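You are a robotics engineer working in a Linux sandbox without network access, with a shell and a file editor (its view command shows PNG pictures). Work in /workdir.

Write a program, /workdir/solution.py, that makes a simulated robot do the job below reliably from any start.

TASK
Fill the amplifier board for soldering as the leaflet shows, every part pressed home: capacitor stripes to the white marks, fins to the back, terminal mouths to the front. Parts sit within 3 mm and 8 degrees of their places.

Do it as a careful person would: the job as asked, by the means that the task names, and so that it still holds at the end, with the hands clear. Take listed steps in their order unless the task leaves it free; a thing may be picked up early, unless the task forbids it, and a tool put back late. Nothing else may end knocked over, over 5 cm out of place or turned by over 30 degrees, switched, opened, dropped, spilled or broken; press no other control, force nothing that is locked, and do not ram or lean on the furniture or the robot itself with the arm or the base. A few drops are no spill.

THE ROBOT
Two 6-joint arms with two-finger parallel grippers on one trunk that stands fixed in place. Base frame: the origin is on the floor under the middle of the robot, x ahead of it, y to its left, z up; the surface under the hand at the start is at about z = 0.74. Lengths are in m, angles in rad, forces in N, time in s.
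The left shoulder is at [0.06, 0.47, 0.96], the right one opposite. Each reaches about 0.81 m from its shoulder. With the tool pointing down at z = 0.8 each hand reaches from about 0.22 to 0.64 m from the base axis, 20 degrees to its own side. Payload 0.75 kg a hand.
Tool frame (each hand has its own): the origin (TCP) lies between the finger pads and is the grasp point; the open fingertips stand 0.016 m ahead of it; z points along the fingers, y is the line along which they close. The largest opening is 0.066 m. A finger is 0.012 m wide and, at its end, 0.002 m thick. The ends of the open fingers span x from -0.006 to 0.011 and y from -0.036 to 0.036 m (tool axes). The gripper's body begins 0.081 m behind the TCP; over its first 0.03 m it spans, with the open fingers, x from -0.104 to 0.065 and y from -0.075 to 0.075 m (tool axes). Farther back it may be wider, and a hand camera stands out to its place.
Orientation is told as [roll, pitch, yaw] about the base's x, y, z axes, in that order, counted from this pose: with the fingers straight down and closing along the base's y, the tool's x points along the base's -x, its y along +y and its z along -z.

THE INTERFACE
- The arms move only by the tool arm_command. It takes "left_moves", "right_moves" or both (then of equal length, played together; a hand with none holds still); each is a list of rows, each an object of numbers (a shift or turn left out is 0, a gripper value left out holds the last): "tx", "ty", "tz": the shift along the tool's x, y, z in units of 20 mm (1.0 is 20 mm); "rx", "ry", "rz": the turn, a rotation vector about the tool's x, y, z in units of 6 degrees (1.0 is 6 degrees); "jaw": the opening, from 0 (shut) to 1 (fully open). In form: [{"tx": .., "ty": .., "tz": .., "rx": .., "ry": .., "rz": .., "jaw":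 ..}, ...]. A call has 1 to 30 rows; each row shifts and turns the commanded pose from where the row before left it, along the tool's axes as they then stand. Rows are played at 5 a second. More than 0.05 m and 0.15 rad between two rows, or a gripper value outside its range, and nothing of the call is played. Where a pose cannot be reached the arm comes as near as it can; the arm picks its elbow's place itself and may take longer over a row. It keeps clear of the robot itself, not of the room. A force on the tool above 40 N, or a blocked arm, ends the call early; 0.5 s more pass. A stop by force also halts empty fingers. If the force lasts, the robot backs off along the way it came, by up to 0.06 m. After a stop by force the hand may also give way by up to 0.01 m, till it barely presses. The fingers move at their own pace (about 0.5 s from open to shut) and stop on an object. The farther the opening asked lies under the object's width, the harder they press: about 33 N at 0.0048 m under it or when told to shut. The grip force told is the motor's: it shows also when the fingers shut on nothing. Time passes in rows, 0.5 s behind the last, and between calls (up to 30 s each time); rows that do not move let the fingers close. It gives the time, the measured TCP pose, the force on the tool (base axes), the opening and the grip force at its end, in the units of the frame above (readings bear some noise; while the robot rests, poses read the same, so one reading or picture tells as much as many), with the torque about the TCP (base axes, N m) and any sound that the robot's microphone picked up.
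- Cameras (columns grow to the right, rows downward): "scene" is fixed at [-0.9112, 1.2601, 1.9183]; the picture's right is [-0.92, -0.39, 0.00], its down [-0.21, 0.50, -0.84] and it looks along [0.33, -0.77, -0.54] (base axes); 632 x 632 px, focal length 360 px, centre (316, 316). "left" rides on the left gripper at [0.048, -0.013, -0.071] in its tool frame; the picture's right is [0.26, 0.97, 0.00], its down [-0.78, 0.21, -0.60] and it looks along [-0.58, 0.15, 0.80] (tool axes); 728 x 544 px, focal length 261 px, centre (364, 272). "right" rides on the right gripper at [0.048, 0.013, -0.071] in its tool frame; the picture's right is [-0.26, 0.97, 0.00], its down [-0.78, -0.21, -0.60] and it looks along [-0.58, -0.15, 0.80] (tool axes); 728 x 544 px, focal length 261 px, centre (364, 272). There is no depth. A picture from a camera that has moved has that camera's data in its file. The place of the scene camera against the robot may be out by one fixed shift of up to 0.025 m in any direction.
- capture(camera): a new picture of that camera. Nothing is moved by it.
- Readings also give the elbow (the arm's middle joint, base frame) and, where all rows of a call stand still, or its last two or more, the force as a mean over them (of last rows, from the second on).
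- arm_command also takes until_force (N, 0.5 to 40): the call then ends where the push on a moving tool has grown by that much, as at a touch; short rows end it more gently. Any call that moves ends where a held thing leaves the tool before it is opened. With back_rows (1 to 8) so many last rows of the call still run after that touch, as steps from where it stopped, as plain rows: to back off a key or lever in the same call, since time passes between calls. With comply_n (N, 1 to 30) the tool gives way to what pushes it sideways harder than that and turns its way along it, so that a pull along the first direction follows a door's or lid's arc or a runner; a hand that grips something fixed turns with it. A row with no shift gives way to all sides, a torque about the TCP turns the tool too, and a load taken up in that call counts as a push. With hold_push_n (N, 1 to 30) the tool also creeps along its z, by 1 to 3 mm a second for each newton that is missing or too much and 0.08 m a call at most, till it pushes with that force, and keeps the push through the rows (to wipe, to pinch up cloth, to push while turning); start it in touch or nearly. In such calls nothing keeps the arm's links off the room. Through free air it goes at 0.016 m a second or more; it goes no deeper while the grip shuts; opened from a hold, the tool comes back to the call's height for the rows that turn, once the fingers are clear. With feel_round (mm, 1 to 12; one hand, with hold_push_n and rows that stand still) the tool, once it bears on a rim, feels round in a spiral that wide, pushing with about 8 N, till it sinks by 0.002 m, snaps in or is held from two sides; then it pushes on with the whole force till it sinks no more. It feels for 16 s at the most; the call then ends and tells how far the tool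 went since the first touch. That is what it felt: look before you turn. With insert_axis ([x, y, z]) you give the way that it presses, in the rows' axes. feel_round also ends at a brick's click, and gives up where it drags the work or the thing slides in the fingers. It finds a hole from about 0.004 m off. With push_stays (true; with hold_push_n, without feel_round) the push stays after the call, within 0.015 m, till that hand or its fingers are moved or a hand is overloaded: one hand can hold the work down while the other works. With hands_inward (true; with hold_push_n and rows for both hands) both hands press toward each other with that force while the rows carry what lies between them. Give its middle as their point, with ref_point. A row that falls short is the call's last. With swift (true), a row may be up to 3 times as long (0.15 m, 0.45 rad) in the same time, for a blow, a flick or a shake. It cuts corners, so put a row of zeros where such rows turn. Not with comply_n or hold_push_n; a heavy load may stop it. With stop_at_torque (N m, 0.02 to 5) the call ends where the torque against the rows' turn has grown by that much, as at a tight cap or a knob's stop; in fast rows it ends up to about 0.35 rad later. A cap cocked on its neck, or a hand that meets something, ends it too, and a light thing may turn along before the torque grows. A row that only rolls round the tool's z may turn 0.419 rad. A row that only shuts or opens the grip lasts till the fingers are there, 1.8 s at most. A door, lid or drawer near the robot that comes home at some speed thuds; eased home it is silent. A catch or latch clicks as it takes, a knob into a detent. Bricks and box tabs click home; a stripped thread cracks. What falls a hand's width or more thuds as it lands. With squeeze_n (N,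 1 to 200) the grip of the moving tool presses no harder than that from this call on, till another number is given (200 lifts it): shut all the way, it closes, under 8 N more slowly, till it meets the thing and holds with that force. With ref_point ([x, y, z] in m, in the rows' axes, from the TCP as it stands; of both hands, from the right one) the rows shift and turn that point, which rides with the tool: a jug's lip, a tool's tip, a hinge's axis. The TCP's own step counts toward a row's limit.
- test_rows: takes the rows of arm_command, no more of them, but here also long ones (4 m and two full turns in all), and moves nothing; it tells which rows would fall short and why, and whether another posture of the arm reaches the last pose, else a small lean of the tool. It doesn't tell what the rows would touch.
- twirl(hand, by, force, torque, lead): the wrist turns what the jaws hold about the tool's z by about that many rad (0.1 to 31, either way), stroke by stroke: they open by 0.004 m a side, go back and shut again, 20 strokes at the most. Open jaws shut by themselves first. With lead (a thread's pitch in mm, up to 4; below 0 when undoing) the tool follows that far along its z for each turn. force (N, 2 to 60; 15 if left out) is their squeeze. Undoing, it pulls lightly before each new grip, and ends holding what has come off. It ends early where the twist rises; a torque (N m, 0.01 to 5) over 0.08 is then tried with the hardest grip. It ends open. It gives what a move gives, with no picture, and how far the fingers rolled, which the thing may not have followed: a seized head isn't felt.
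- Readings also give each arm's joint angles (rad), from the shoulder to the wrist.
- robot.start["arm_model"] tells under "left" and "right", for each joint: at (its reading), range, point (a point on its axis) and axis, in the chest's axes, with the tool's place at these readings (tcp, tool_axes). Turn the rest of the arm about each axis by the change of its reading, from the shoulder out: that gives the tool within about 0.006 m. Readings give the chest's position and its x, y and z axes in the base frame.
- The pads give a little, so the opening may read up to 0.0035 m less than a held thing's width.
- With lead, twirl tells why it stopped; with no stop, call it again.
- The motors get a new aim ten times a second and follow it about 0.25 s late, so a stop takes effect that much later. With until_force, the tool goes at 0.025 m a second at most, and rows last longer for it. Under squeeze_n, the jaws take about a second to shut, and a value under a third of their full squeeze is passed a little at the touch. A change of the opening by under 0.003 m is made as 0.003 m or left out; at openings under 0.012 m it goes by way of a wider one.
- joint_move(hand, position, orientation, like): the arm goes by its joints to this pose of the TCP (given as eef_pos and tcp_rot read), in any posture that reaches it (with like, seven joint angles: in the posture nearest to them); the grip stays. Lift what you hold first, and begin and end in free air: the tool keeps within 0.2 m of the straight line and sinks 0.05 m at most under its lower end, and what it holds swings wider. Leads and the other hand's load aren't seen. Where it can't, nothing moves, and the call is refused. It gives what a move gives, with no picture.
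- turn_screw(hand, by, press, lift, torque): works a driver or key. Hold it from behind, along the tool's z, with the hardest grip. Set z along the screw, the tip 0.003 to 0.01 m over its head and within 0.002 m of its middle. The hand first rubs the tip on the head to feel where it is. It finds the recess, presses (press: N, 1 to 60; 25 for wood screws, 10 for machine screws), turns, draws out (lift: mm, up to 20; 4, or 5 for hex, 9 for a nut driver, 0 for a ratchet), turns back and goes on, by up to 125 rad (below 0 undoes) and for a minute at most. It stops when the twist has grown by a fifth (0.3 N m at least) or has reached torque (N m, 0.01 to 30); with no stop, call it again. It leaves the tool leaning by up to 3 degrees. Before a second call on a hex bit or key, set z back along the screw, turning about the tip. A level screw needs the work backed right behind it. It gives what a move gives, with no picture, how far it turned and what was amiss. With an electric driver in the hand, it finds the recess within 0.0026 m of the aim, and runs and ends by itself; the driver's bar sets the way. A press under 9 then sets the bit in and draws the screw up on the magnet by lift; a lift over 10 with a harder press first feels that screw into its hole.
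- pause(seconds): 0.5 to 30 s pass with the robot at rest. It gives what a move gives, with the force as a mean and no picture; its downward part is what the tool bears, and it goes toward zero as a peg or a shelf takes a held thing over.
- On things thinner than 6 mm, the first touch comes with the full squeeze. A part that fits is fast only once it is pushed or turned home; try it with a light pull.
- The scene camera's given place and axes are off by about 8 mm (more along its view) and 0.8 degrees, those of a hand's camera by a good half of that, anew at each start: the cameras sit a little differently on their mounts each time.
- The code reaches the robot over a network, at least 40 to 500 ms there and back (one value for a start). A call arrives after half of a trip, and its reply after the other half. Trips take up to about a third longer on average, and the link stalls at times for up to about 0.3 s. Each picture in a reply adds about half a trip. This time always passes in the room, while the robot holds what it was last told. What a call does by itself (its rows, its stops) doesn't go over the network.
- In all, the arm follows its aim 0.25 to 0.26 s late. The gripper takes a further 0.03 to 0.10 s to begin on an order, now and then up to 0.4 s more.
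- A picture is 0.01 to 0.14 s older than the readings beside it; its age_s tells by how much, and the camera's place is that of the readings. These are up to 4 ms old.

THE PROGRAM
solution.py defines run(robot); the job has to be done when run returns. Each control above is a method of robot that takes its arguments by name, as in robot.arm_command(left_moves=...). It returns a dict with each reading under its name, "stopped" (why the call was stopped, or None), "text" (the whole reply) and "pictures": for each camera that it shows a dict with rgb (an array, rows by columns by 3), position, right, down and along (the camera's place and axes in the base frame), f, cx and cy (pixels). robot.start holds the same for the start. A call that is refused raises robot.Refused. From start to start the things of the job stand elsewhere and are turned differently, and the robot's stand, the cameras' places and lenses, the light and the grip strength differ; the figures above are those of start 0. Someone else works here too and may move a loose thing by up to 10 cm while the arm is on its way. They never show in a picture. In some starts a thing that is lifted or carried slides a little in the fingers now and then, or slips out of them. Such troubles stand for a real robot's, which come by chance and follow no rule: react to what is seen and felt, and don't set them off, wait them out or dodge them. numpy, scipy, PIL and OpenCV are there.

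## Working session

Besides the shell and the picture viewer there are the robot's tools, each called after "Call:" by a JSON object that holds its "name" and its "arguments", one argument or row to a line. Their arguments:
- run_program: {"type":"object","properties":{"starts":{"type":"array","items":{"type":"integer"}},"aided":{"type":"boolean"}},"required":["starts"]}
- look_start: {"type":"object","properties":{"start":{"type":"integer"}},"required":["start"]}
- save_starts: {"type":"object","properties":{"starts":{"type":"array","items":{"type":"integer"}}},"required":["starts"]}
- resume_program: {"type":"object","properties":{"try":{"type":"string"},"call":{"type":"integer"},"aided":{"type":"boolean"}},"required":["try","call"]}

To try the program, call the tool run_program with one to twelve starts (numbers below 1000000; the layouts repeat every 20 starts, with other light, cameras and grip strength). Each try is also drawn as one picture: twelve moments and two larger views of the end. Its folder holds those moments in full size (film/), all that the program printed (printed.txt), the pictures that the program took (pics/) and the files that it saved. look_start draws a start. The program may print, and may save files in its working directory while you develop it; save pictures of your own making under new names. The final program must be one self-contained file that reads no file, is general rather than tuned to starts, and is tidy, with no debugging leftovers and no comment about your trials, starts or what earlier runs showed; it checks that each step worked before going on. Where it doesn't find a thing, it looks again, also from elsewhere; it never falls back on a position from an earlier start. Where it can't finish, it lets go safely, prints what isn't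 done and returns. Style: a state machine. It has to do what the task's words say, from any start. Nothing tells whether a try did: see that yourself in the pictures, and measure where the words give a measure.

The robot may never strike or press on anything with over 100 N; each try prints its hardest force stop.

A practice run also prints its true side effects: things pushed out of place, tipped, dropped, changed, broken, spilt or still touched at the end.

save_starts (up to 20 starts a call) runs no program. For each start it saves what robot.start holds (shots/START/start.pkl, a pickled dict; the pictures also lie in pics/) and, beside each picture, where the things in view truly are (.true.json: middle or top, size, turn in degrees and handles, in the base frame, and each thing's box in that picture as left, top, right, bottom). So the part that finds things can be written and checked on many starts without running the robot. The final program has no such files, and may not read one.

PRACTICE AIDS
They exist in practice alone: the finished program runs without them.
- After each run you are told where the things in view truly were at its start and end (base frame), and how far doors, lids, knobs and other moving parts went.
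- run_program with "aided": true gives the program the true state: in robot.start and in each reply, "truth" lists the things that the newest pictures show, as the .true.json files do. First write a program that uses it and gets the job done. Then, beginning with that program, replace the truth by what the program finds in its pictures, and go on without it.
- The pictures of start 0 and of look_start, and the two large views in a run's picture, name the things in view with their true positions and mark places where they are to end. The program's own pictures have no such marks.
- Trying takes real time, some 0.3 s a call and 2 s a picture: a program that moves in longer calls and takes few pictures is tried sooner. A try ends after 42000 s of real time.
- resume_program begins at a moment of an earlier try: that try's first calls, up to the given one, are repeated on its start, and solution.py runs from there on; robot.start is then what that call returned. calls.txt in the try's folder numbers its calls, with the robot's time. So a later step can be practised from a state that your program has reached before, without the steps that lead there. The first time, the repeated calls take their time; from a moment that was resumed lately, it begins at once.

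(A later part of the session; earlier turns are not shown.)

```bash
cd /workdir/dev && cat src/80_job.py
```

```text
# ---------------------------------------------------------------- the job

class State(Enum):
    SURVEY = auto()         # find the tray and the board, and learn how the arms truly move
    STOCK = auto()          # find the parts
    CHOOSE = auto()         # plan the next carry
    EXAMINE = auto()        # make sure which way round a part stands
    APPROACH = auto()       # look at the part from close by
    GRASP = auto()
    CARRY = auto()
    SET_DOWN = auto()       # on the tray, for a new grip
    INSERT = auto()         # set the pins into their holes
    PRESS = auto()
    RELEASE = auto()
    PUSH = auto()           # with the fingertips, where the grip couldn't press the part home
    RECOVER = auto()
    LAY_DOWN = auto()       # let go of a part that no seat takes
    INSPECT = auto()
    FINISH = auto()
    DONE = auto()


class Job:
    """The state machine. Each state is the method of its name and returns the next state."""
    TRIES = 8           # failures after which a place is left as it is
    PATIENCE = 25       # troubles without progress after which the job is given up
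    GRIP_FORCES, PUSH_FORCES = (5, 10, 14, 18, 22, 26), (5, 10, 15, 19, 23, 26, 29, 32)

    def __init__(self, robot):
        self.scene = Scene(robot)
        self.workers = [Worker(self.scene, arm) for arm in self.scene.arms]
        self.places = [Place(*place) for step in LEAFLET for place in step]
        self.place, self.worker, self.errand = self.places[0], self.workers[0], None
        self.searches = self.inspections = self.troubles = 0

    def run(self):
        state = State.SURVEY
        while state is not State.DONE:
            try:
                state = getattr(self, state.name.lower())()
            except (Trouble, self.scene.robot.Refused, np.linalg.LinAlgError) as trouble:
                print(f"{state.name.lower()}: {trouble}")
                state = self.after_trouble(state)
        left = [place.kind.name for place in self.places if not place.home]
        print(f"Not pressed home: {', '.join(left)}." if left else "All parts are pressed home.")

    def after_trouble(self, state):
        self.troubles += 1
        self.place.failures += state is not State.INSPECT
        if state is State.FINISH:
            return State.DONE
        if self.troubles < self.PATIENCE and state is not State.SURVEY:
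            return State.RECOVER
        return State.LAY_DOWN if self.worker.held and state is not State.LAY_DOWN else State.FINISH

    def use(self, arm):
        """Make this arm the one at work; the other one stands by."""
        for worker in self.workers:
            if worker.arm is not arm:
                worker.stand_by()
        self.worker = self.workers[self.scene.arms.index(arm)]
        return self.worker

    def loose_parts(self, kind):
        seated = [place.part for place in self.places]
        return [part for part in self.scene.parts if part.kind is kind and part not in seated]

    def open_places(self):
        return [place for place in self.places if not place.home and place.failures < self.TRIES]

    def forget(self, part):
        """A part isn't where it was thought to be."""
        self.scene.parts.remove(part)
        for place in self.places:
            if place.part is part:
                place.part, place.home = None, False

    # finding things

    def survey(self):
        scene = self.scene
        for arm in scene.arms:
            worker, side = self.use(arm), arm.side
            worker.find_fixtures()
            for x, y, z, heading, lean, opening in ((-15, 200, 150, 0, 10, 66), (-45, 100, 120, -25, 20, 40), (-5, 0, 120, -40, 42, 20),
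                                                    (-85, 30, 120, -50, 20, 66), (-45, 140, 120, -90, 0, 66), (-15, 280, 120, 60, 0, 40)):
                if worker.visit(scene.tray.frame, mm(x, side * y, z), side * heading, lean, opening * MM):
                    scene.look(arm, fingers=True)
        scene.calibration.settle()
        return State.STOCK

    def stock(self):
        scene = self.scene
        x, y, heading = ((0, 0, 0), (-20, 35, 15), (15, -30, -20))[self.searches % 3]
        self.searches += 1
        found = []
        for arm in sorted(scene.arms, key=lambda arm: arm is not self.worker.arm):
            worker, side, views = self.use(arm), arm.side, []
            for row, along in ((-100, 315), (-40, 315), (20, 315), (20, 245), (-40, 245), (-100, 245), (-120, 60)):
                if worker.visit(scene.tray.frame, mm(row + x, side * (along + y), 103), side * heading):
                    views.append(worker.look())
            found += scene.find_parts(views, side)
        scene.take_stock(found)
        return State.CHOOSE

    def look_closely(self, part, doubt=STANDING):
        """Look at a part from the front until it is seen and its way round is sure. Returns whether it is seen."""
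        worker = self.use(min(self.scene.arms, key=lambda arm: np.linalg.norm(arm.shoulder - part.where[:3, 3])))
        seen = False
        for x, y, heading in ((-15, 0, 0), (-40, 20, -20), (-5, -20, 25)):
            if worker.visit(pose(part.where[:3, 3]), mm(x, y * worker.arm.side, 75), heading * worker.arm.side, 20):
                seen |= worker.spot(part, doubt)
            if seen and part.facing >= SURE:
                break
        return seen

    def examine(self):
        part = self.errand.part
        if not self.look_closely(part):
            self.forget(part)
            raise Trouble(f"the {part.kind.name} isn't where it was")
        if part.facing < SURE:
            raise Trouble(f"it isn't clear which way round the {part.kind.name} stands")
        return State.CHOOSE

    # one part's way

    def choose(self):
        if not self.open_places():
            return State.INSPECT
        place = self.place = self.open_places()[0]
        if place.part:
            return State.PUSH
        parts = self.loose_parts(place.kind)
        places = [other for other in self.open_places() if other.kind is place.kind and other.part is None]
        self.errand = next_errand(self.scene, places, parts) if parts else None
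        if self.errand is None:
            place.failures += 2
            return State.STOCK
        return State.APPROACH if self.errand.part.facing >= SURE else State.EXAMINE

    def approach(self):
        part, grip, worker = self.errand.part, self.errand.grip, self.use(self.errand.arm)
        worker.travel(raised(part.where @ grip.tool, self.hover()), self.planner().widest_opening(worker.arm, grip))
        if not worker.spot(part) and not self.look_closely(part):
            self.forget(part)
            raise Trouble(f"the {part.kind.name} isn't where it was")
        step = difference(raised(part.where @ grip.tool, self.hover()), worker.arm.tool)
        if np.linalg.norm(step[:3]) > 20 * MM or np.linalg.norm(step[3:]) > 10 * DEG or part.facing < SURE:
            self.place.failures += 1
            return State.CHOOSE
        return State.GRASP

    def planner(self):
        return Planner(self.scene, self.errand.part)

    def hover(self):
        return self.planner().hover(self.errand.grip)

    def grasp(self):
        part, grip, worker, arm = self.errand.part, self.errand.grip, self.worker, self.errand.arm
        part.failed_grips.append(grip)      # until it has worked
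        goal, top = part.where @ grip.tool, part.kind.height - apply(grip.tool, Hand.PAD)[2]
        worker.trim(raised(goal, top + 19 * MM), Hand.PAD, 1.5 * MM, 4 * MM)
        if top > 8 * MM:
            worker.go(raised(goal, top - 4 * MM), 6 * MM)
            if worker.miss(goal, Hand.PAD)[2] > top + 2 * MM:
                raise Trouble(f"a finger stands on the {part.kind.name}")
        worker.go(goal, 6 * MM)
        miss = worker.trim(goal, Hand.PAD, 1.0 * MM, 1.5 * MM)
        if np.hypot(*miss[:2]) > 2.5 * MM or miss[2] > 3 * MM:
            raise Trouble(f"the fingers don't get down to the {part.kind.name}")
        arm.play([], 0, still=1)
        if not -5 * MM < arm.gap - grip.width < 2 * MM or arm.gap < 2 * MM:
            raise Trouble(f"the fingers don't hold the {part.kind.name} as planned")
        worker.gap_at_grasp = max(arm.gap, grip.width - 1.4 * MM)
        part.give(arm, part.where)
        part.relative[1, 3] -= apply(part.relative, apply(grip.tool, Hand.PAD))[1]      # the fingers have centred it
        if part is self.place.part:
            return State.PRESS
        worker.doubt_hold(0.8 * MM, 2 * DEG)
        worker.rise(12 * MM, 4 * MM)
        worker.rise(self.hover() - 12 * MM)
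        self.check_grip()
        return State.CARRY

    def true_grip(self):
        return Grip(inv(self.errand.part.relative), self.errand.arm.gap + 1 * MM)

    def check_grip(self):
        """Look how the part is held. For the board it has to be seen, and held so that the hand has room there."""
        errand = self.errand
        seen = self.worker.check_held()
        if errand.fixture is self.scene.board and not seen:
            raise Trouble(f"the {errand.part.kind.name} isn't seen between the fingers")
        tight = errand.fixture is self.scene.board and errand.part.kind is not FUSE
        if self.planner().room(errand.arm, self.true_grip(), errand.goal) < (-0.5 if tight else -3) * MM:
            raise Trouble(f"the {errand.part.kind.name} is held so that the hand has no room at its seat")

    def carry(self):
        errand = self.errand
        self.worker.travel(raised(errand.goal @ inv(errand.part.relative), self.hover()))
        self.check_grip()
        return State.INSERT if errand.fixture is self.scene.board else State.SET_DOWN

    def land(self, aim, leeway):
        """Look at the part just over its seat, twice where its hold is in doubt, and land it in the pose that aim() gives."""
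        errand, worker = self.errand, self.worker
        for height in mm(12, 20, 12):
            worker.go(raised(aim() @ inv(errand.part.relative), errand.part.kind.depth + height), 8 * MM)
            self.check_grip()
            if len(worker.views) > 1:
                break
        worker.land_held(aim(), leeway)

    def set_down(self):
        errand = self.errand
        rest = errand.seat.copy()
        rest[0, 3] = max(rest[0, 3], Tray.FRONT * MM)
        for low_enough in mm(2.5, 2.5, 3, 3.5, 4):
            self.land(lambda: errand.goal, mm(0.65, 3))
            if self.worker.sink(errand.fixture.frame @ rest) < low_enough:
                errand.part.give(errand.fixture, errand.fixture.frame @ rest)
                errand.part.set_downs += 1
                return State.RELEASE
            self.worker.doubt_hold(1.5 * MM, 3 * DEG)
        raise Trouble(f"the {errand.part.kind.name} doesn't go into its slot")

    def landing(self):
        """The pose that this try's landing aims at. A fuse comes down one end first, short of that clip's end stop."""
        errand, tool = self.errand, self.errand.arm.tool
        closing = unit(tool[:3, 1] * (1, 1, 0))
        if errand.part.kind is not FUSE:
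            return pose(errand.part.kind.landings[errand.landings] @ (np.cross(closing, EZ), closing)) @ errand.goal
        slope = errand.part.where[2, 1]
        high = np.sign(slope if abs(slope) > 3 * DEG else errand.goal[:3, 1] @ tool[:3, 2])
        tilted = pose(mm(0, -18.2 * high, 0), rot(high * np.clip(abs(slope), 6 * DEG, 9 * DEG) * EX)) @ pose(mm(0, 18.8 * high, 0))
        return pose(self.place.offset) @ errand.goal @ tilted

    def insert(self):
        errand = self.errand
        if errand.landings == len(errand.part.kind.landings):
            errand.part.facing = 0.0
            raise Trouble(f"the {errand.part.kind.name} doesn't go in")
        self.land(self.landing, errand.part.kind.leeway)
        return State.PRESS

    def slide_fuse(self):
        """Slide the fuse's low end against its stop. Returns the seat as it is felt, and the way toward that stop."""
        part, goal = self.errand.part, self.errand.goal
        way = -np.sign(part.where[2, 1]) * goal[:3, 1]
        self.worker.slide(way)
        middle = apply(part.where, 5 * MM * EZ)
        part.give(self.errand.arm, pose(middle - 5 * MM * EZ, goal[:3, :3]))       # it will swing level
        return pose(way * ((middle - goal[:3, 3]) @ way)) @ goal, way

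    def press(self):
        """Press the part in between the fingers."""
        errand, worker, place, board = self.errand, self.worker, self.place, self.scene.board
        part, arm = errand.part, errand.arm
        forces = [force for force in self.GRIP_FORCES if force <= errand.grip.firmness]
        arm.sounds = ""
        goal, way = self.slide_fuse() if part.kind is FUSE else (self.landing(), np.zeros(3))
        gave_way = worker.press(goal, forces, 1.2 * MM * way, arm.snapped)
        errand.landings += 1
        if not arm.snapped():
            part.give(arm, raised(part.where, max(1 * MM - (inv(errand.goal) @ part.where)[2, 3], 0)))     # the fingers may have slid down on it
            worker.doubt_hold(2 * MM, 4 * DEG)
            seen, relative = worker.check_held(), inv(board.frame) @ part.where
            if part.kind is FUSE and abs(relative[2, 1]) > 4.5 * DEG:      # one end lies on its stop
                place.offset -= 0.45 * MM * np.sign(relative[2, 1]) * part.where[:3, 1] * (1, 1, 0)
            elif gave_way and seen and place.height_of(relative) < 4.2 * MM:
                place.part = part
        if arm.snapped():
            self.note_home(part, errand.seat)
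        elif place.part is part:
            place.failures += 1
            part.give(board, part.where)
        return State.RELEASE if place.part is part else State.INSERT

    def note_home(self, part, seat):
        self.place.part, self.place.home, self.troubles = part, True, 0
        part.give(self.scene.board, self.scene.board.frame @ seat)

    def release(self):
        part, worker = self.errand.part, self.worker
        part.failed_grips.clear()
        worker.open()
        worker.rise(self.hover())
        self.check_standing(part, LEANING if self.place.part is part else STANDING)
        return State.CHOOSE

    def check_standing(self, part, doubt):
        """Look whether a part stands where it was left."""
        if not self.worker.spot(part, doubt) and not self.look_closely(part, doubt) and not self.place.home:
            self.forget(part)
            raise Trouble(f"the {part.kind.name} isn't seen where it was left")

    def push(self):
        """Push a part home that stands in its holes: by turns with the fingertips on its top and with a new grip."""
        place, part, board = self.place, self.place.part, self.scene.board
        seat, by_grip = place.seat_for(part.relative), place.pushes % 3 == (0 if part.kind is TRANSISTOR else 2)
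        place.pushes += 1
        if by_grip and part.kind is FUSE:       # it has to be lifted off the end stop
            place.part = None
            return State.CHOOSE
        goal, planner = board.frame @ seat, Planner(self.scene, part)
        options = planner.options(upright_grips(part.kind) if by_grip else pushes(part.kind), [goal], PRESS_SPARE)
        if not options:
            raise Trouble(f"the fingers can't get at the {part.kind.name}")
        _, arm, grip, _ = options[min(2 * (place.pushes - 1), len(options) - 1)]
        self.errand, worker = Errand(part, arm, grip, board, seat), self.use(arm)
        worker.travel(raised(goal @ grip.tool, self.hover()), planner.widest_opening(arm, grip) if by_grip else grip.opening)
        self.check_standing(part, LEANING)
        if by_grip:
            part.give(board, raised(goal, np.clip((inv(goal) @ part.where)[2, 3], 0, part.kind.depth)))        # the fingers will set it upright
            return State.GRASP
        arm.sounds = ""
        force = worker.push(goal @ grip.tool, self.PUSH_FORCES, (apply(part.where, part.kind.top) - apply(goal, part.kind.top)) * (1, 1, 0), arm.snapped)
        worker.rise(self.hover())
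        if arm.snapped():
            self.note_home(part, seat)
        self.check_standing(part, LEANING)
        if not place.home and (force < 26 or place.height_of(part.relative) > 0.8 * MM):
            raise Trouble(f"the {part.kind.name} isn't home")
        self.note_home(part, seat)
        return State.CHOOSE

    # when things go wrong

    def recover(self):
        """Get clear, find the tray and the board again if they are lost, and bring a held part back to the tray."""
        worker, scene = self.worker, self.scene
        worker.arm.play([], still=2)
        if worker.held and worker.arm.gap < 2 * MM:
            self.forget(worker.held)
        if worker.held and worker.held is self.place.part:      # pulling it out would tear the board from its holder
            worker.held.give(scene.board, worker.held.where)
        if not worker.held:
            worker.open()
        worker.get_clear()
        if scene.tray.lost or scene.board.lost:
            worker.find_fixtures()
        if not worker.held:
            return State.CHOOSE
        if self.place.failures > self.TRIES + 2:
            return State.LAY_DOWN
        errand = Planner(scene, worker.held).way_back(worker.arm, self.true_grip())
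        self.errand = errand or self.errand
        return State.CARRY if errand else State.LAY_DOWN

    def lay_down(self):
        """Lower the held part onto a bare stretch of the tray and let go."""
        worker, tray = self.worker, self.scene.tray.frame
        part, arm = worker.held, worker.arm
        if not worker.visit(tray, mm(-115, arm.side * 130, 90)):
            raise Trouble("there is no place to lay the part down")
        lowest = min(apply(part.where, part.kind.skin)[:, 2].min(), apply(arm.tool, Hand.TIP)[2])
        worker.rise(tray[2, 3] - lowest)
        self.forget(part)
        worker.open()
        worker.get_clear()
        return State.CHOOSE if self.troubles < self.PATIENCE else State.FINISH

    # the end

    def inspect(self):
        """Look the board over; what isn't seen home is taken up again."""
        scene, views = self.scene, []
        self.inspections += 1
        if self.inspections > 3:
            return State.FINISH
        for arm in sorted(scene.arms, key=lambda arm: arm is not self.worker.arm):
            worker = self.use(arm)
            for x, y, heading in ((-50, 120, 0), (10, 100, -20), (-40, 40, -20)):
                if worker.visit(scene.board.frame, mm(x, arm.side * y, 85), arm.side * heading, 20):
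                    views.append(worker.look())
        for place in self.places:
            part = place.part
            if part and not (scene.spot(scene.nearest_views(views, part.where), part, LEANING) and place.height_of(part.relative) < 2.5 * MM):
                part.give(scene.board, scene.board.frame @ place.seat_for(part.relative))
                if not self.look_closely(part, LEANING):
                    self.forget(part)
                elif place.height_of(part.relative) > 2.5 * MM:
                    place.home = False
        return State.CHOOSE if self.open_places() else State.FINISH

    def finish(self):
        for worker in self.workers:
            worker.stand_by()
        return State.DONE


def run(robot):
    Job(robot).run()
```

```bash
cd /workdir/dev && cat dbg.py; cat hook_data.py; cat pk.py; cat dr.py; cat ed.py; sed -n 1,140p src/40_arm.py | grep -n "def \|class "
```

```text
# ---- development hooks
import pickle, time, os
np.set_printoptions(precision=1,suppress=True,linewidth=200)
class D: views=[]; calls=[]; truth=None; n=0; job=None; state=''; t0=time.time(); log=open('log.txt','w'); fits=[]
def say(*a): print(*a,file=D.log,flush=True)
class Rec:
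    def __init__(s,robot): s.r=robot; s.start=robot.start; s.Refused=robot.Refused
    def __getattr__(s,k):
        def f(**kw):
            rep=getattr(s.r,k)(**kw); D.n+=1
            if rep.get('truth'): D.truth=rep['truth']
            extra=[l for l in rep['text'].split('\n') if not l.startswith(('left','right','chest','t:','taken','stops so far'))]
            if extra and extra!=['heard: snap']: say('     !',D.n,extra)
            D.calls.append((k,kw,{a:b for a,b in rep.items() if a not in('pictures','truth','text')}))
            return rep
        return f
def gdesc(T):
    R=T[:3,:3]; return 'hd %.0f ln %.0f h %.0f'%(np.degrees(np.arctan2(-R[0,1],R[1,1])),np.degrees(np.arcsin(R[2,0]*-1)),apply(T,Hand.PAD)[2]*1e3)
def truth(part):
    c=apply(part.where,mm(0,0,10)); T=[t for t in (D.truth or []) if part.kind.name.split()[-1] in t['name'] and (part.kind.name.split()[-1]!='capacitor' or part.kind.name in t['name'])]
    if not T: return ''
    t=min(T,key=lambda t:np.linalg.norm(t['centre']-c)); return t['centre'][:2],t['yaw'],t['tilt'],t['foot_top_z'][0]
def wrap(cls,name):
    def deco(g):
        f=getattr(cls,name); setattr(cls,name,lambda s,*a,**k:g(f,s,*a,**k))
    return deco
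for _st in State:
    if _st is State.DONE: continue
    def _g(f,s,_n=_st.name):
        D.state=_n; D.job=s; n=D.n
        try: r=f(s)
        except Trouble as t: say('  TROUBLE',_n,t,'call',D.n); raise
        if _n=='CHOOSE' and r is State.APPROACH:
            e=s.errand; say('%s %s %s %s %s -> %s call %d t %.0f'%(e.part.kind.name,s.place.seats[0][:2,3]*1e3,e.part.relative[:2,3]*1e3,e.arm.name,gdesc(e.grip.tool),'board' if e.fixture is s.scene.board else e.seat[:2,3]*1e3,D.n,time.time()-D.t0))
        if _n=='STOCK': say('stock',len(s.scene.parts),D.n,round(time.time()-D.t0),' '.join('%s%.0f,%.0f%s'%(p.kind.name[:4],*(p.relative[:2,3]*1e3),'f'*int(p.relative[0,0]<0)) for p in s.scene.parts if p.holder is s.scene.tray))
        if _n in('PUSH','INSPECT','EXAMINE','RECOVER','LAY_DOWN'): say('  ',_n,'->',r.name,D.n,'home',sum(p.home for p in s.places))
        if _n in('RELEASE','STOCK','FINISH','RECOVER'): save()
        if _n=='CHOOSE' and D.n>1900: say('CUT'); return State.FINISH
        if _n=='PRESS' and r is State.RELEASE and not s.place.home: say('   released unsnapped')
        if _n=='RELEASE' and globals().get('LIMIT') and sum(p.home for p in s.places)>=LIMIT: return State.FINISH
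        return r
    wrap(Job,_st.name.lower())(_g)
def save(): pickle.dump((D.views,D.calls),open('x.pkl','wb'))
def snap_parts(sc): return [(p.kind.name,p.where,isinstance(p.holder,Arm)) for p in sc.parts]
@wrap(Scene,'look')
def _(f,s,arm,fingers=False):
    c=inv(s.board.frame)@arm.tool; v=f(s,arm,fingers); D.moved=(apply(inv(s.board.frame)@arm.tool,Hand.PAD)-apply(c,Hand.PAD))*1e3; D.fits=[]
    D.look='v%d %s mv %.1f'%(len(D.views),'/'.join('%.2f'%x.agreement for x in v.fits),np.linalg.norm(D.moved))
    D.views.append(dict(tag=D.state,camera=v.camera,gap=arm.gap,tool=arm.tool,f=v.f,hand=arm.name,truth=D.truth,n=D.n,board=s.board.frame,tray=s.tray.frame,parts=snap_parts(s),mount=arm.mount))
    if D.state in('SURVEY','STOCK') and (np.linalg.norm(D.moved)>3 or v.fits[-1].agreement<.5): say('   ',D.look,D.moved)
    return v
@wrap(Scene,'fit_part')
def _(f,s,*a,**k):
    r=f(s,*a,**k); D.fits.append('%.2f'%r.agreement); return r
def _seen(name):
    def g(f,s,*a,**k):
        part=a[0] if name=='spot' else s.held; F=part.relative
        try: return f(s,*a,**k)
        finally:
            d=difference(part.relative,F); D.views[-1]['parts']=snap_parts(s.scene)
            say('   %-5s'%D.state[:5].lower(),D.look,'fit','/'.join(D.fits),d[:3]*1e3,d[3:]/DEG,'gap %.1f'%(s.arm.gap*1e3),truth(part))
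    wrap(Worker,name)(g)
_seen('spot'); _seen('check_held')
@wrap(Worker,'land')
def _(f,s,tool,point,height,leeway):
    n=D.n; go=s.go; ms=[]
    def g(goal,stride=20*MM,learn=True):
        go(goal,stride,learn)
        if stride==4*MM: ms.append('%.1f'%(np.hypot(*s.miss(tool,point)[:2])*1e3))
    s.go=g
    try: f(s,tool,point,height,leeway)
    finally: del s.go; say('     land',s.miss(tool,point)*1e3,'calls',D.n-n,'/'.join(ms))
@wrap(Worker,'sink')
def _(f,s,goal):
    r=f(s,goal); say('     sink',s.miss(goal@inv(s.held.relative),Hand.PAD)*1e3); return r
@wrap(Worker,'pressing')
def _(f,s,tool,point,forces,drag,feet=None):
    ahead=unit(np.cross(tool[:3,1],EZ)); B=np.array([ahead,np.cross(EZ,ahead),EZ]); out=[]
    try:
        for force,h in f(s,tool,point,forces,drag,feet):
            out.append('%d:%.1f,%.1f,%.1f(%d)%s'%(force,*(B@s.miss(tool,point)*1e3),s.arm.force[2],'S'*s.arm.snapped())); yield force,h
    finally: say('     %s'%('inse' if feet is not None else 'push '+gdesc(D.job.errand.grip.tool)),*out)
def run(robot):
    try: Job(Rec(robot)).run()
    finally: save(); print('calls',D.n,'time',round(time.time()-D.t0))
SEARCH_VIEWS=((-120,340,130,10,0),(-10,340,130,10,10),(60,260,130,-10,25),(-50,230,130,-20,0),(-150,190,130,0,0),(-140,70,130,-10,0),(-30,110,160,-20,10),(20,20,160,-30,25),(70,190,140,-75,15))
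D.rng=None; D.drops=[]
def same(kind,t): k=kind.name.split()[-1]; return k in t['name'] and (k!='capacitor' or kind.name in t['name'])
@wrap(Job,'carry')
def _(f,s):
    if D.rng is None: D.rng=np.random.default_rng(int(abs(s.scene.robot.start['left_eef_pos'][0]*1e4+s.scene.robot.start['right_eef_pos'][1]*1e7)))
    w=s.worker; arm=w.arm; part=w.held; sc=s.scene
    if len(D.drops)>=10 or D.rng.random()>(0.25 if part.kind is FUSE else 0.55 if part.kind in (MEDIUM,BIG,TRANSISTOR) else 0.3): return f(s)
    play=arm.play
    def cut(aims,opening=None,still=0):
        k=int(min(len(aims)-1,D.rng.integers(0,8))) if D.rng.random()<.5 else int(D.rng.integers(0,len(aims)))
        if k: play(aims[:k])
        play(aims[k:k+2],arm.gap+8*MM,still=3); say('  DROP',part.kind.name,'row',k,'of',len(aims),'at',apply(arm.tool,Hand.PAD)*1e3)
        return True
    arm.play=cut
    try: w.travel(raised(s.errand.goal@inv(part.relative),s.hover()))
    finally: del arm.play
    lost=part.where; sc.parts.remove(part); w.get_clear()
    def mine(c): return apply(sc.tray.frame,np.array(c)-(0.565,0,0.752))
    def find(T):
        def placed(t): return t['tilt']<(20 if part.kind is FUSE else 8) and min(abs(t['foot_top_z'][0]-z) for z in ((0.758,0.795) if part.kind is FUSE else (0.758,0.785)))<0.0016 and abs(abs(t['yaw'])-90)<8
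        T=[t for t in T or [] if same(part.kind,t) and not placed(t) and all(np.linalg.norm(mine(t['centre'])-d['P'])>0.008 for d in D.drops if d['kind']==part.kind.name)]
        return min(T,key=lambda t:np.linalg.norm(t['centre']-lost[:3,3])) if T else None
    D.state='SEARCH'; v0=len(D.views); t=None; side=arm.side
    for a in (arm,)+tuple(b for b in sc.arms if b is not arm):
        w=s.use(a)
        for x,y,z,h,l in SEARCH_VIEWS:
            if w.visit(sc.tray.frame,mm(x,a.side*y,z),a.side*h,l): sc.look(a); t=find(D.truth) or t
        if t: break
    if not t: t=find(sc.robot.capture(camera='scene').get('truth'))
    say('  FELL',t,'views',v0,len(D.views))
    rec=dict(kind=part.kind.name,lost=lost,t=t,v0=v0,v1=len(D.views),P=mine(t['centre']) if t else np.zeros(3))
    D.drops.append(rec)
    if t and t['centre'][2]>0.7:
        P=mine(t['centre']); r=max(t['size'])/2*1e3; z0,z1=t['foot_top_z']
        blob=Kind('blob',(),[Rod(r,0,min((z1-z0)*1e3,50))]); sc.parts.append(Part(blob,sc.tray,pose((P[0],P[1],z0))))
        D.state='LOCATE'; w=s.use(min(sc.arms,key=lambda a:np.linalg.norm(a.shoulder-P)))
        try: w.look_round(P+D.rng.normal(0,0.003,3))
        except Trouble as e: say('  look_round',e)
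        rec['t2']=find2=min([u for u in D.truth or [] if same(part.kind,u)],key=lambda u:np.linalg.norm(u['centre']-P),default=None)
    rec['v2']=len(D.views); pickle.dump(D.drops,open('drops.pkl','wb')); save()
    s.place.failures=99
    return State.CHOOSE
@wrap(Job,'choose')
def _(f,s):
    return State.FINISH if len(D.drops)>=10 or D.n>1300 else f(s)
from dr import *
import time
from multiprocessing import Pool
class Rob: pass
def full_scene(r,v,D,i,blobs=False):
    rob=Rob(); rob.start=pickle.load(open('/workdir/shots/%d/start.pkl'%(int(r[-3:])%20),'rb')); sc=scene_for(v,D,i if blobs else 0); sc.calibration=Calibration(); sc.arms=[Arm(rob,n,sc.calibration) for n in('left','right')]
    return sc
def wd(T): R=T[:3,:3]; return 'h%.0f l%.0f s%.0f'%(np.degrees(np.arctan2(-R[0,1],R[1,1])),np.degrees(np.arcsin(-R[2,0])),np.degrees(np.arcsin(R[2,1])))
R=pickle.load(open('lo.pkl','rb'))
def one(c):
    r,i,V,D,d=c; k=KINDS[d['kind']]; F=R[(r,i)]; sc=full_scene(r,V[d['v2']-1],D,i); t0=time.time()
    if k is FUSE: F=F@pose(5*MM*EZ,rot(np.arctan2(F[2,0],F[2,2])*EY))@pose(-5*MM*EZ)
    p=Part(k,WORLD,F,SURE,True); sc.parts.append(p); pl=Planner(sc,p)
    s='%s %d %s %s t%.0f pins%.0f: '%(r[-3:],i,k.name[:4],(apply(inv(sc.tray.frame),F[:3,3])*1e3).astype(int),tilt(F),np.degrees(np.arctan2(-F[1,2],-F[0,2])))
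    takes=pl.options(fallen_grips(k,F[2,:3]),[F]); e=pl.rescue() if hasattr(pl,'rescue') else pl.move(takes,pl.free_seats())
    s+='%d '%len(takes)
    if e: s+='%s %s -> %s %s'%(e.arm.name[0],wd(F@e.grip.tool),(e.seat[:2,3]*1e3).astype(int),wd(e.goal@e.grip.tool))
    return s+' %.0fs'%(time.time()-t0),0 if not takes else 1 if not e else 2 if e.seat[2,2]<.5 else 3
if __name__=='__main__':
    CS=[c for c in cases() if R.get(c[:2]) is not None and (len(sys.argv)<3 or (int(c[0][-3:]),c[1]) in eval(sys.argv[2]))]
    def job(j): return one(CS[j])
    O=Pool(2).map(job,range(len(CS)),1); open('/tmp/pk.txt','w').write('\n'.join(x[0] for x in O))
    for s,g in sorted(O,key=lambda x:x[1]):
        if g<int(sys.argv[1]): print(s)
    print(np.bincount([g for _,g in O]))
from off import *
import os
KINDS['blob']=Kind('blob',(),[Rod(1,0,1)])
RUNS=sorted(r for r in os.listdir('/workdir/runs') if r.startswith('027_'))
def drops(r): return pickle.load(open(rundir(r)+'/drops.pkl','rb'))
if __name__=='__main__':
    for r in RUNS:
        V,C=loadx(r); out=[]
        for i,d in enumerate(drops(r)):
            t=d.get('t2') or d['t']
            if not t: out.append('%d %s NONE'%(i,d['kind'][:4])); continue
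            T=V[d['v0']]['tray']; p=apply(inv(T),t['centre'])*1e3; l=apply(inv(T),d['lost'][:3,3])*1e3
            out.append('%d %s %d,%d,%d t%d d%d n%d'%(i,d['kind'][:4],*p,t['tilt'],np.hypot(*(p-l)[:2]),d['v2']-d['v1']))
        print(r[-3:],' | '.join(out))
def cases():
    for r in RUNS:
        V,C=loadx(r); D=drops(r)
        for i,d in enumerate(D):
            if d.get('t2') and np.linalg.norm(np.subtract(d['t2']['centre'],d['t']['centre']))>.05: d['t2']=None
            if d['t'] and d['t']['centre'][2]>0.7: yield r,i,V,D,d
def scene_for(v,D,i):
    v=dict(v); v['parts']=[p for p in v['parts'] if p[0]!='blob']; sc=scene_of(v)
    for e in D[:i]:
        t=e.get('t2') or e['t']
        if t and t['centre'][2]>0.7:
            P=apply(v['tray'],np.array(t['centre'])-(0.565,0,0.752)); h=t['foot_top_z'][1]-t['foot_top_z'][0]
            sc.parts.append(Part(Kind('blob',(),[Rod(np.linalg.norm(t['size'])*480,0,h*1e3)]),WORLD,pose(P-h/2*EZ)))
    return sc
def true_point(V,d): return apply(V[d['v1']-1]['tray'],np.array((d.get('t2') or d['t'])['centre'])-(0.565,0,0.752))
def sub(f,a,b):
    f='/workdir/dev/'+(f if '.' in f else [x for x in __import__('glob').glob('src/%s*'%f,root_dir='/workdir/dev')][0]); s=open(f).read(); assert s.count(a)==1,(f,a,s.count(a)); open(f,'w').write(s.replace(a,b))
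def between(f,a,b,new):
    f='/workdir/dev/'+(f if '.' in f else [x for x in __import__('glob').glob('src/%s*'%f,root_dir='/workdir/dev')][0]); s=open(f).read(); assert s.count(a)==1,(f,a,s.count(a)); i=s.index(a); j=s.index(b,i) if b else len(s); open(f,'w').write(s[:i]+new+s[j:])
9:def cross_matrix(vector):
13:def lever(offset):
20:def both(axes):
24:class Chain:
27:    def __init__(self, model, chest):
32:    def forward(self, joints):
42:    def posture(self, tool):
58:    def inverse(self, tool, joints):
71:class Sighting:
77:    def __init__(self, predict, noise, frame, information, pull=0.0):
80:    def linearised(self):
85:class Calibration:
93:    def __init__(self):
102:    def expected(self, slope, noise):
105:    def doubt(self, first, deviations):
109:    def update(self, slope, noise, information, pull):
115:    def learn(self, sighting):
123:    def solve(self):
130:    def settle(self):
136:class Arm:
```

```bash
cd /workdir/dev && sed -n 100,323p src/40_arm.py
```

```text
        self.first_sightings = []       # kept and solved anew as a whole, until the calibration is settled

    def expected(self, slope, noise):
        return slope @ self.covariance @ slope.T + noise

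    def doubt(self, first, deviations):
        index = first + np.arange(len(deviations))
        self.covariance[index, index] += np.square(deviations)

    def update(self, slope, noise, information, pull):
        gain = self.covariance @ slope.T @ np.linalg.inv(np.eye(6) + information @ self.expected(slope, noise))
        self.state = self.state + gain @ pull
        covariance = self.covariance - gain @ information @ slope @ self.covariance
        self.covariance = (covariance + covariance.T) / 2

    def learn(self, sighting):
        if self.first_sightings is None:
            slope, pull = sighting.linearised()
            self.update(slope, sighting.noise, sighting.information, pull)
        else:
            self.first_sightings.append(sighting)
            self.solve()

    def solve(self):
        for _ in range(3):
            point, terms = self.state, [(sighting, *sighting.linearised()) for sighting in self.first_sightings]
            self.state, self.covariance = np.zeros(len(point)), self.prior
            for sighting, slope, pull in terms:
                self.update(slope, 4 * sighting.noise, sighting.information, pull + sighting.information @ slope @ (point - self.state))

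    def settle(self):
        """From now on follow the sightings one by one, measuring from the tray where it is."""
        self.first_sightings = None
        self.update(np.eye(len(self.state))[self.TRAY], spread(0.1 * MM, 2e-4), 1e12 * np.eye(6), np.zeros(6))


class Arm:
    """One arm: its readings, where its tool truly is, and moves that allow for the play in its joints."""
    PLAY = np.array([5.5, 15.0, 4.0, 3.0, 2.5, 4.0]) * 1e-3       # half the dead band of each joint
    DROOP = np.array([0.0, -14.0, 8.0, 0.0, -6.0, 0.0]) * 1e-3    # aim minus reading in the middle of that band
    STIFFNESS = np.array([78.0, 230.0, 200.0, 52.0, 80.0, 10.0])     # N m per rad

    def __init__(self, robot, name, calibration):
        self.robot, self.name, self.calibration = robot, name, calibration
        self.side = 1 if name == "left" else -1
        self.first = 0 if name == "left" else Calibration.SIZE
        start = robot.start
        self.chain = Chain(start["arm_model"][name], np.array(start["chest position"]))
        self.shoulder = self.chain.points[1]
        self.sounds = ""
        self.read(start)
        self.told_mount = inv(self.told) @ camera_pose(start["pictures"][name])
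        self.aim, self.last_look = self.joints.copy(), self.joints.copy()
        self.lead = np.array([self.DROOP - self.PLAY, self.DROOP + self.PLAY])     # aim minus reading on the way down and up

    def read(self, reply):
        self.joints = np.array(reply[self.name + "_joint angles"])[JOINTS]
        self.refine(pose(reply[self.name + "_eef_pos"], Rotation.from_euler("xyz", reply[self.name + "_tcp_rot"]).as_matrix() @ DOWN))
        self.gap = reply[self.name + "_finger_gap"]
        self.force = np.array(reply.get(self.name + "_mean force", reply[self.name + "_ft_force"]))
        self.listen(reply)

    def listen(self, reply):
        self.sounds += str(reply.get("heard", ""))

    def snapped(self):
        return "snap" in self.sounds

    def refine(self, told):
        """Take the joints from a told pose of the tool, which is given more finely than they are."""
        exact = self.chain.inverse(told, self.joints)
        if exact is not None and np.abs(exact - self.joints).max() < 0.04:
            self.joints = exact
        self.told = told

    # where things truly are

    def part(self, piece):
        return self.calibration.state[self.first:self.first + Calibration.SIZE][piece]

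    def base(self):
        return nudged(pose(self.shoulder), self.part(Calibration.BASE)) @ pose(-self.shoulder)

    def sag(self, joints):
        """How each joint's sag moves it; it grows with the reach beyond that joint."""
        result = np.zeros((6, 3))
        result[[1, 2, 4], [0, 1, 2]] = self.chain.forward(joints)[1][2, [1, 2, 4]] / 0.5 + (1.0, 0.7, 0.1)
        return result

    def bend(self, joints):
        return self.part(Calibration.OFFSET) + self.sag(joints) @ self.part(Calibration.SAG)

    def tool_at(self, joints):
        return self.base() @ self.chain.forward(joints + self.bend(joints))[0]

    def joints_for(self, tool, near):
        true = self.chain.inverse(inv(self.base()) @ tool, near + self.bend(near))
        return None if true is None else true - self.bend(true)

    def posture(self, tool, spare=None):
        """The joints for a true pose. With a spare for the shoulder, only such as leave room for corrections."""
        true = self.chain.posture(inv(self.base()) @ tool)
        if true is None:
            return None
        joints = true - self.bend(true)
        room = ((0, 0, 0.28, 0, 1.9, 0), (0, 0, 0, 0, 0, 0)) if spare is None else ((0.1, 0.1, 0.5, 0.1, 2.1, 0.1), (-0.1, -spare, -0.3, -0.1, -0.1, -0.1))
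        low, high = self.chain.range.T + room
        return joints if (joints > low).all() and (joints < high).all() and (spare is None or true[2] > 0.6) else None

    @property
    def tool(self):
        return self.tool_at(self.joints)

    frame = tool

    @property
    def mount(self):
        return nudged(self.told_mount, self.part(Calibration.MOUNT))

    def camera_at(self, joints):
        """The camera's pose, and how the calibration's state moves it."""
        tool, jacobian = self.chain.forward(joints + self.bend(joints))
        base, mount = self.base(), self.mount
        camera = base @ tool @ mount
        turning = both(base[:3, :3]) @ lever(tool[:3, :3] @ mount[:3, 3]) @ jacobian
        slope = np.zeros((6, len(self.calibration.state)))
        slope[:, self.first:self.first + Calibration.SIZE] = np.c_[
            turning, turning @ self.sag(joints), lever(camera[:3, 3] - apply(base, self.shoulder)), both((base @ tool)[:3, :3])]
        return camera, slope

    def seen_from_camera(self):
        """The tool's pose in the camera's frame, and how the calibration's state moves it."""
        slope = np.zeros((6, len(self.calibration.state)))
        slope[:, self.first:self.first + Calibration.SIZE][:, Calibration.MOUNT] = -both(self.mount[:3, :3].T)
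        return inv(self.mount), slope

    # moving

    def play(self, aims, opening=None, still=0):
        """Send the joints' aims as rows. Returns whether they were played to the end."""
        last, rows = self.chain.forward(self.aim)[0], []
        for aim in aims:
            new = self.chain.forward(aim)[0]
            step = difference(new, last)
            count = int(np.ceil(max(np.linalg.norm(step[:3]) / 0.049, np.linalg.norm(step[3:]) / 0.147, 1e-9)))
            for _ in range(count):
                local = both(last[:3, :3].T) @ step / count
                rows.append(dict(zip(("tx", "ty", "tz", "rx", "ry", "rz"), map(float, np.r_[local[:3] / 0.02, local[3:] / (6 * DEG)]))))
                last = nudged(last, step / count)
            self.aim = aim
        rows += [{"tx": 0.0} for _ in range(still)]
        if opening is not None:
            rows[0]["jaw"] = float(np.clip(opening / Hand.OPENING, 0, 1))
        for first in range(0, len(rows), 30):
            reply = self.robot.arm_command(**{self.name + "_moves": rows[first:first + 30]})
            self.read(reply)
            if reply["stopped"] or "out of reach" in reply["text"]:
                self.aim = self.joints.copy()
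                return False
        return True

    def follow(self, path, opening=None, still=0, learn=True):
        """Go through a list of joint readings, each joint's aim leading by its play."""
        lead, anchor, way, aims = np.clip(self.aim - self.joints, *self.lead), self.joints, np.zeros(6), []
        for joints in path:
            moved = np.abs(joints - anchor) > 0.0006
            way = np.where(moved, np.sign(joints - anchor), way)
            anchor = np.where(moved, joints, anchor)
            lead = np.where(way > 0, self.lead[1], np.where(way < 0, self.lead[0], lead))
            aims.append(joints + lead)
        played = self.play(aims, opening, still)
        if learn and played:
            miss = np.clip(path[-1] - self.joints, -0.012, 0.012) * np.abs(way)
            self.lead += miss * np.array([np.where(way < 0, 0.4, 0.15), np.where(way > 0, 0.4, 0.15)])
            middle, half = self.lead.mean(0), np.clip((self.lead[1] - self.lead[0]) / 2, 0.3 * self.PLAY, 1.7 * self.PLAY)
            self.lead = np.array([middle - half, middle + half])
        return played

    def press(self, shift, force, point, rows=1):
        """Aim at the tool's pose moved by a shift, and beyond it by what the joints give under a force at a point."""
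        tool, jacobian = self.chain.forward(self.joints + self.bend(self.joints))
        jacobian = lever(point - self.tool[:3, 3]) @ jacobian
        motion = np.linalg.solve(jacobian.T @ jacobian + np.diag([0, 1, 1, 0, 0, 0]) * 1e-3, jacobian[:3].T @ shift)
        torque = jacobian[:3].T @ force
        way = np.clip((motion + torque / self.STIFFNESS) / (2 * self.PLAY), -1, 1)
        way[1] = np.sign(torque[1])
        aim = self.joints + motion + self.lead.mean(0) + way * (self.lead[1] - self.lead[0]) / 2 + torque / self.STIFFNESS
        aim = np.clip(aim, self.chain.range[:, 0] + 0.01, self.chain.range[:, 1] - 0.01)
        return self.play([self.aim + (aim - self.aim) * (i + 1) / rows for i in range(rows)])

    def line(self, goal, stride=0.02):
        """The joints along the straight line to a pose of the tool; None where it leaves the arm's reach."""
        start, joints, path = self.tool, self.joints, []
        step = difference(goal, start)
        count = int(np.ceil(max(np.linalg.norm(step[:3]) / stride, np.linalg.norm(step[3:]) / 0.1, 1e-9)))
        for i in range(1, count + 1):
            joints = self.joints_for(nudged(start, step * i / count), joints)
            if joints is None:
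                return None
            path.append(joints)
        return path

    def creep(self, goal, point):
        """The joints that bring a point of the tool to its place in a pose nearby.

        Where the shoulder would have to rise only a little it stays: its wide play would make the tool jump.
        """
        tool, weights = self.tool, np.array([1, 1, 0.3, 0.15, 0.15, 0.15])
        jacobian = weights[:, None] * (lever(tool[:3, :3] @ point) @ self.chain.forward(self.joints + self.bend(self.joints))[1])
        error = weights * difference(goal @ pose(point), tool @ pose(point))
        motion = np.linalg.lstsq(jacobian, error, rcond=1e-3)[0]
        if -0.008 < motion[1] < 0:
            motion = np.linalg.lstsq(jacobian * (1, 0, 1, 1, 1, 1), error, rcond=1e-3)[0]
        return self.joints + motion

    def sweep(self, start, goal):
        """The joints along the straight line in their own space."""
        step = difference(self.tool_at(goal), self.tool_at(start))
        count = int(np.ceil(max(np.linalg.norm(step[:3]) / 0.035, np.abs(goal - start).max() / 0.12, np.linalg.norm(step[3:]) / 0.12, 1e-9)))
        return [start + (goal - start) * i / count for i in range(1, count + 1)]


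def camera_pose(picture):
    return pose(picture["position"], Rotation.from_matrix(np.array([picture["right"], picture["down"], picture["along"]]).T).as_matrix())
```

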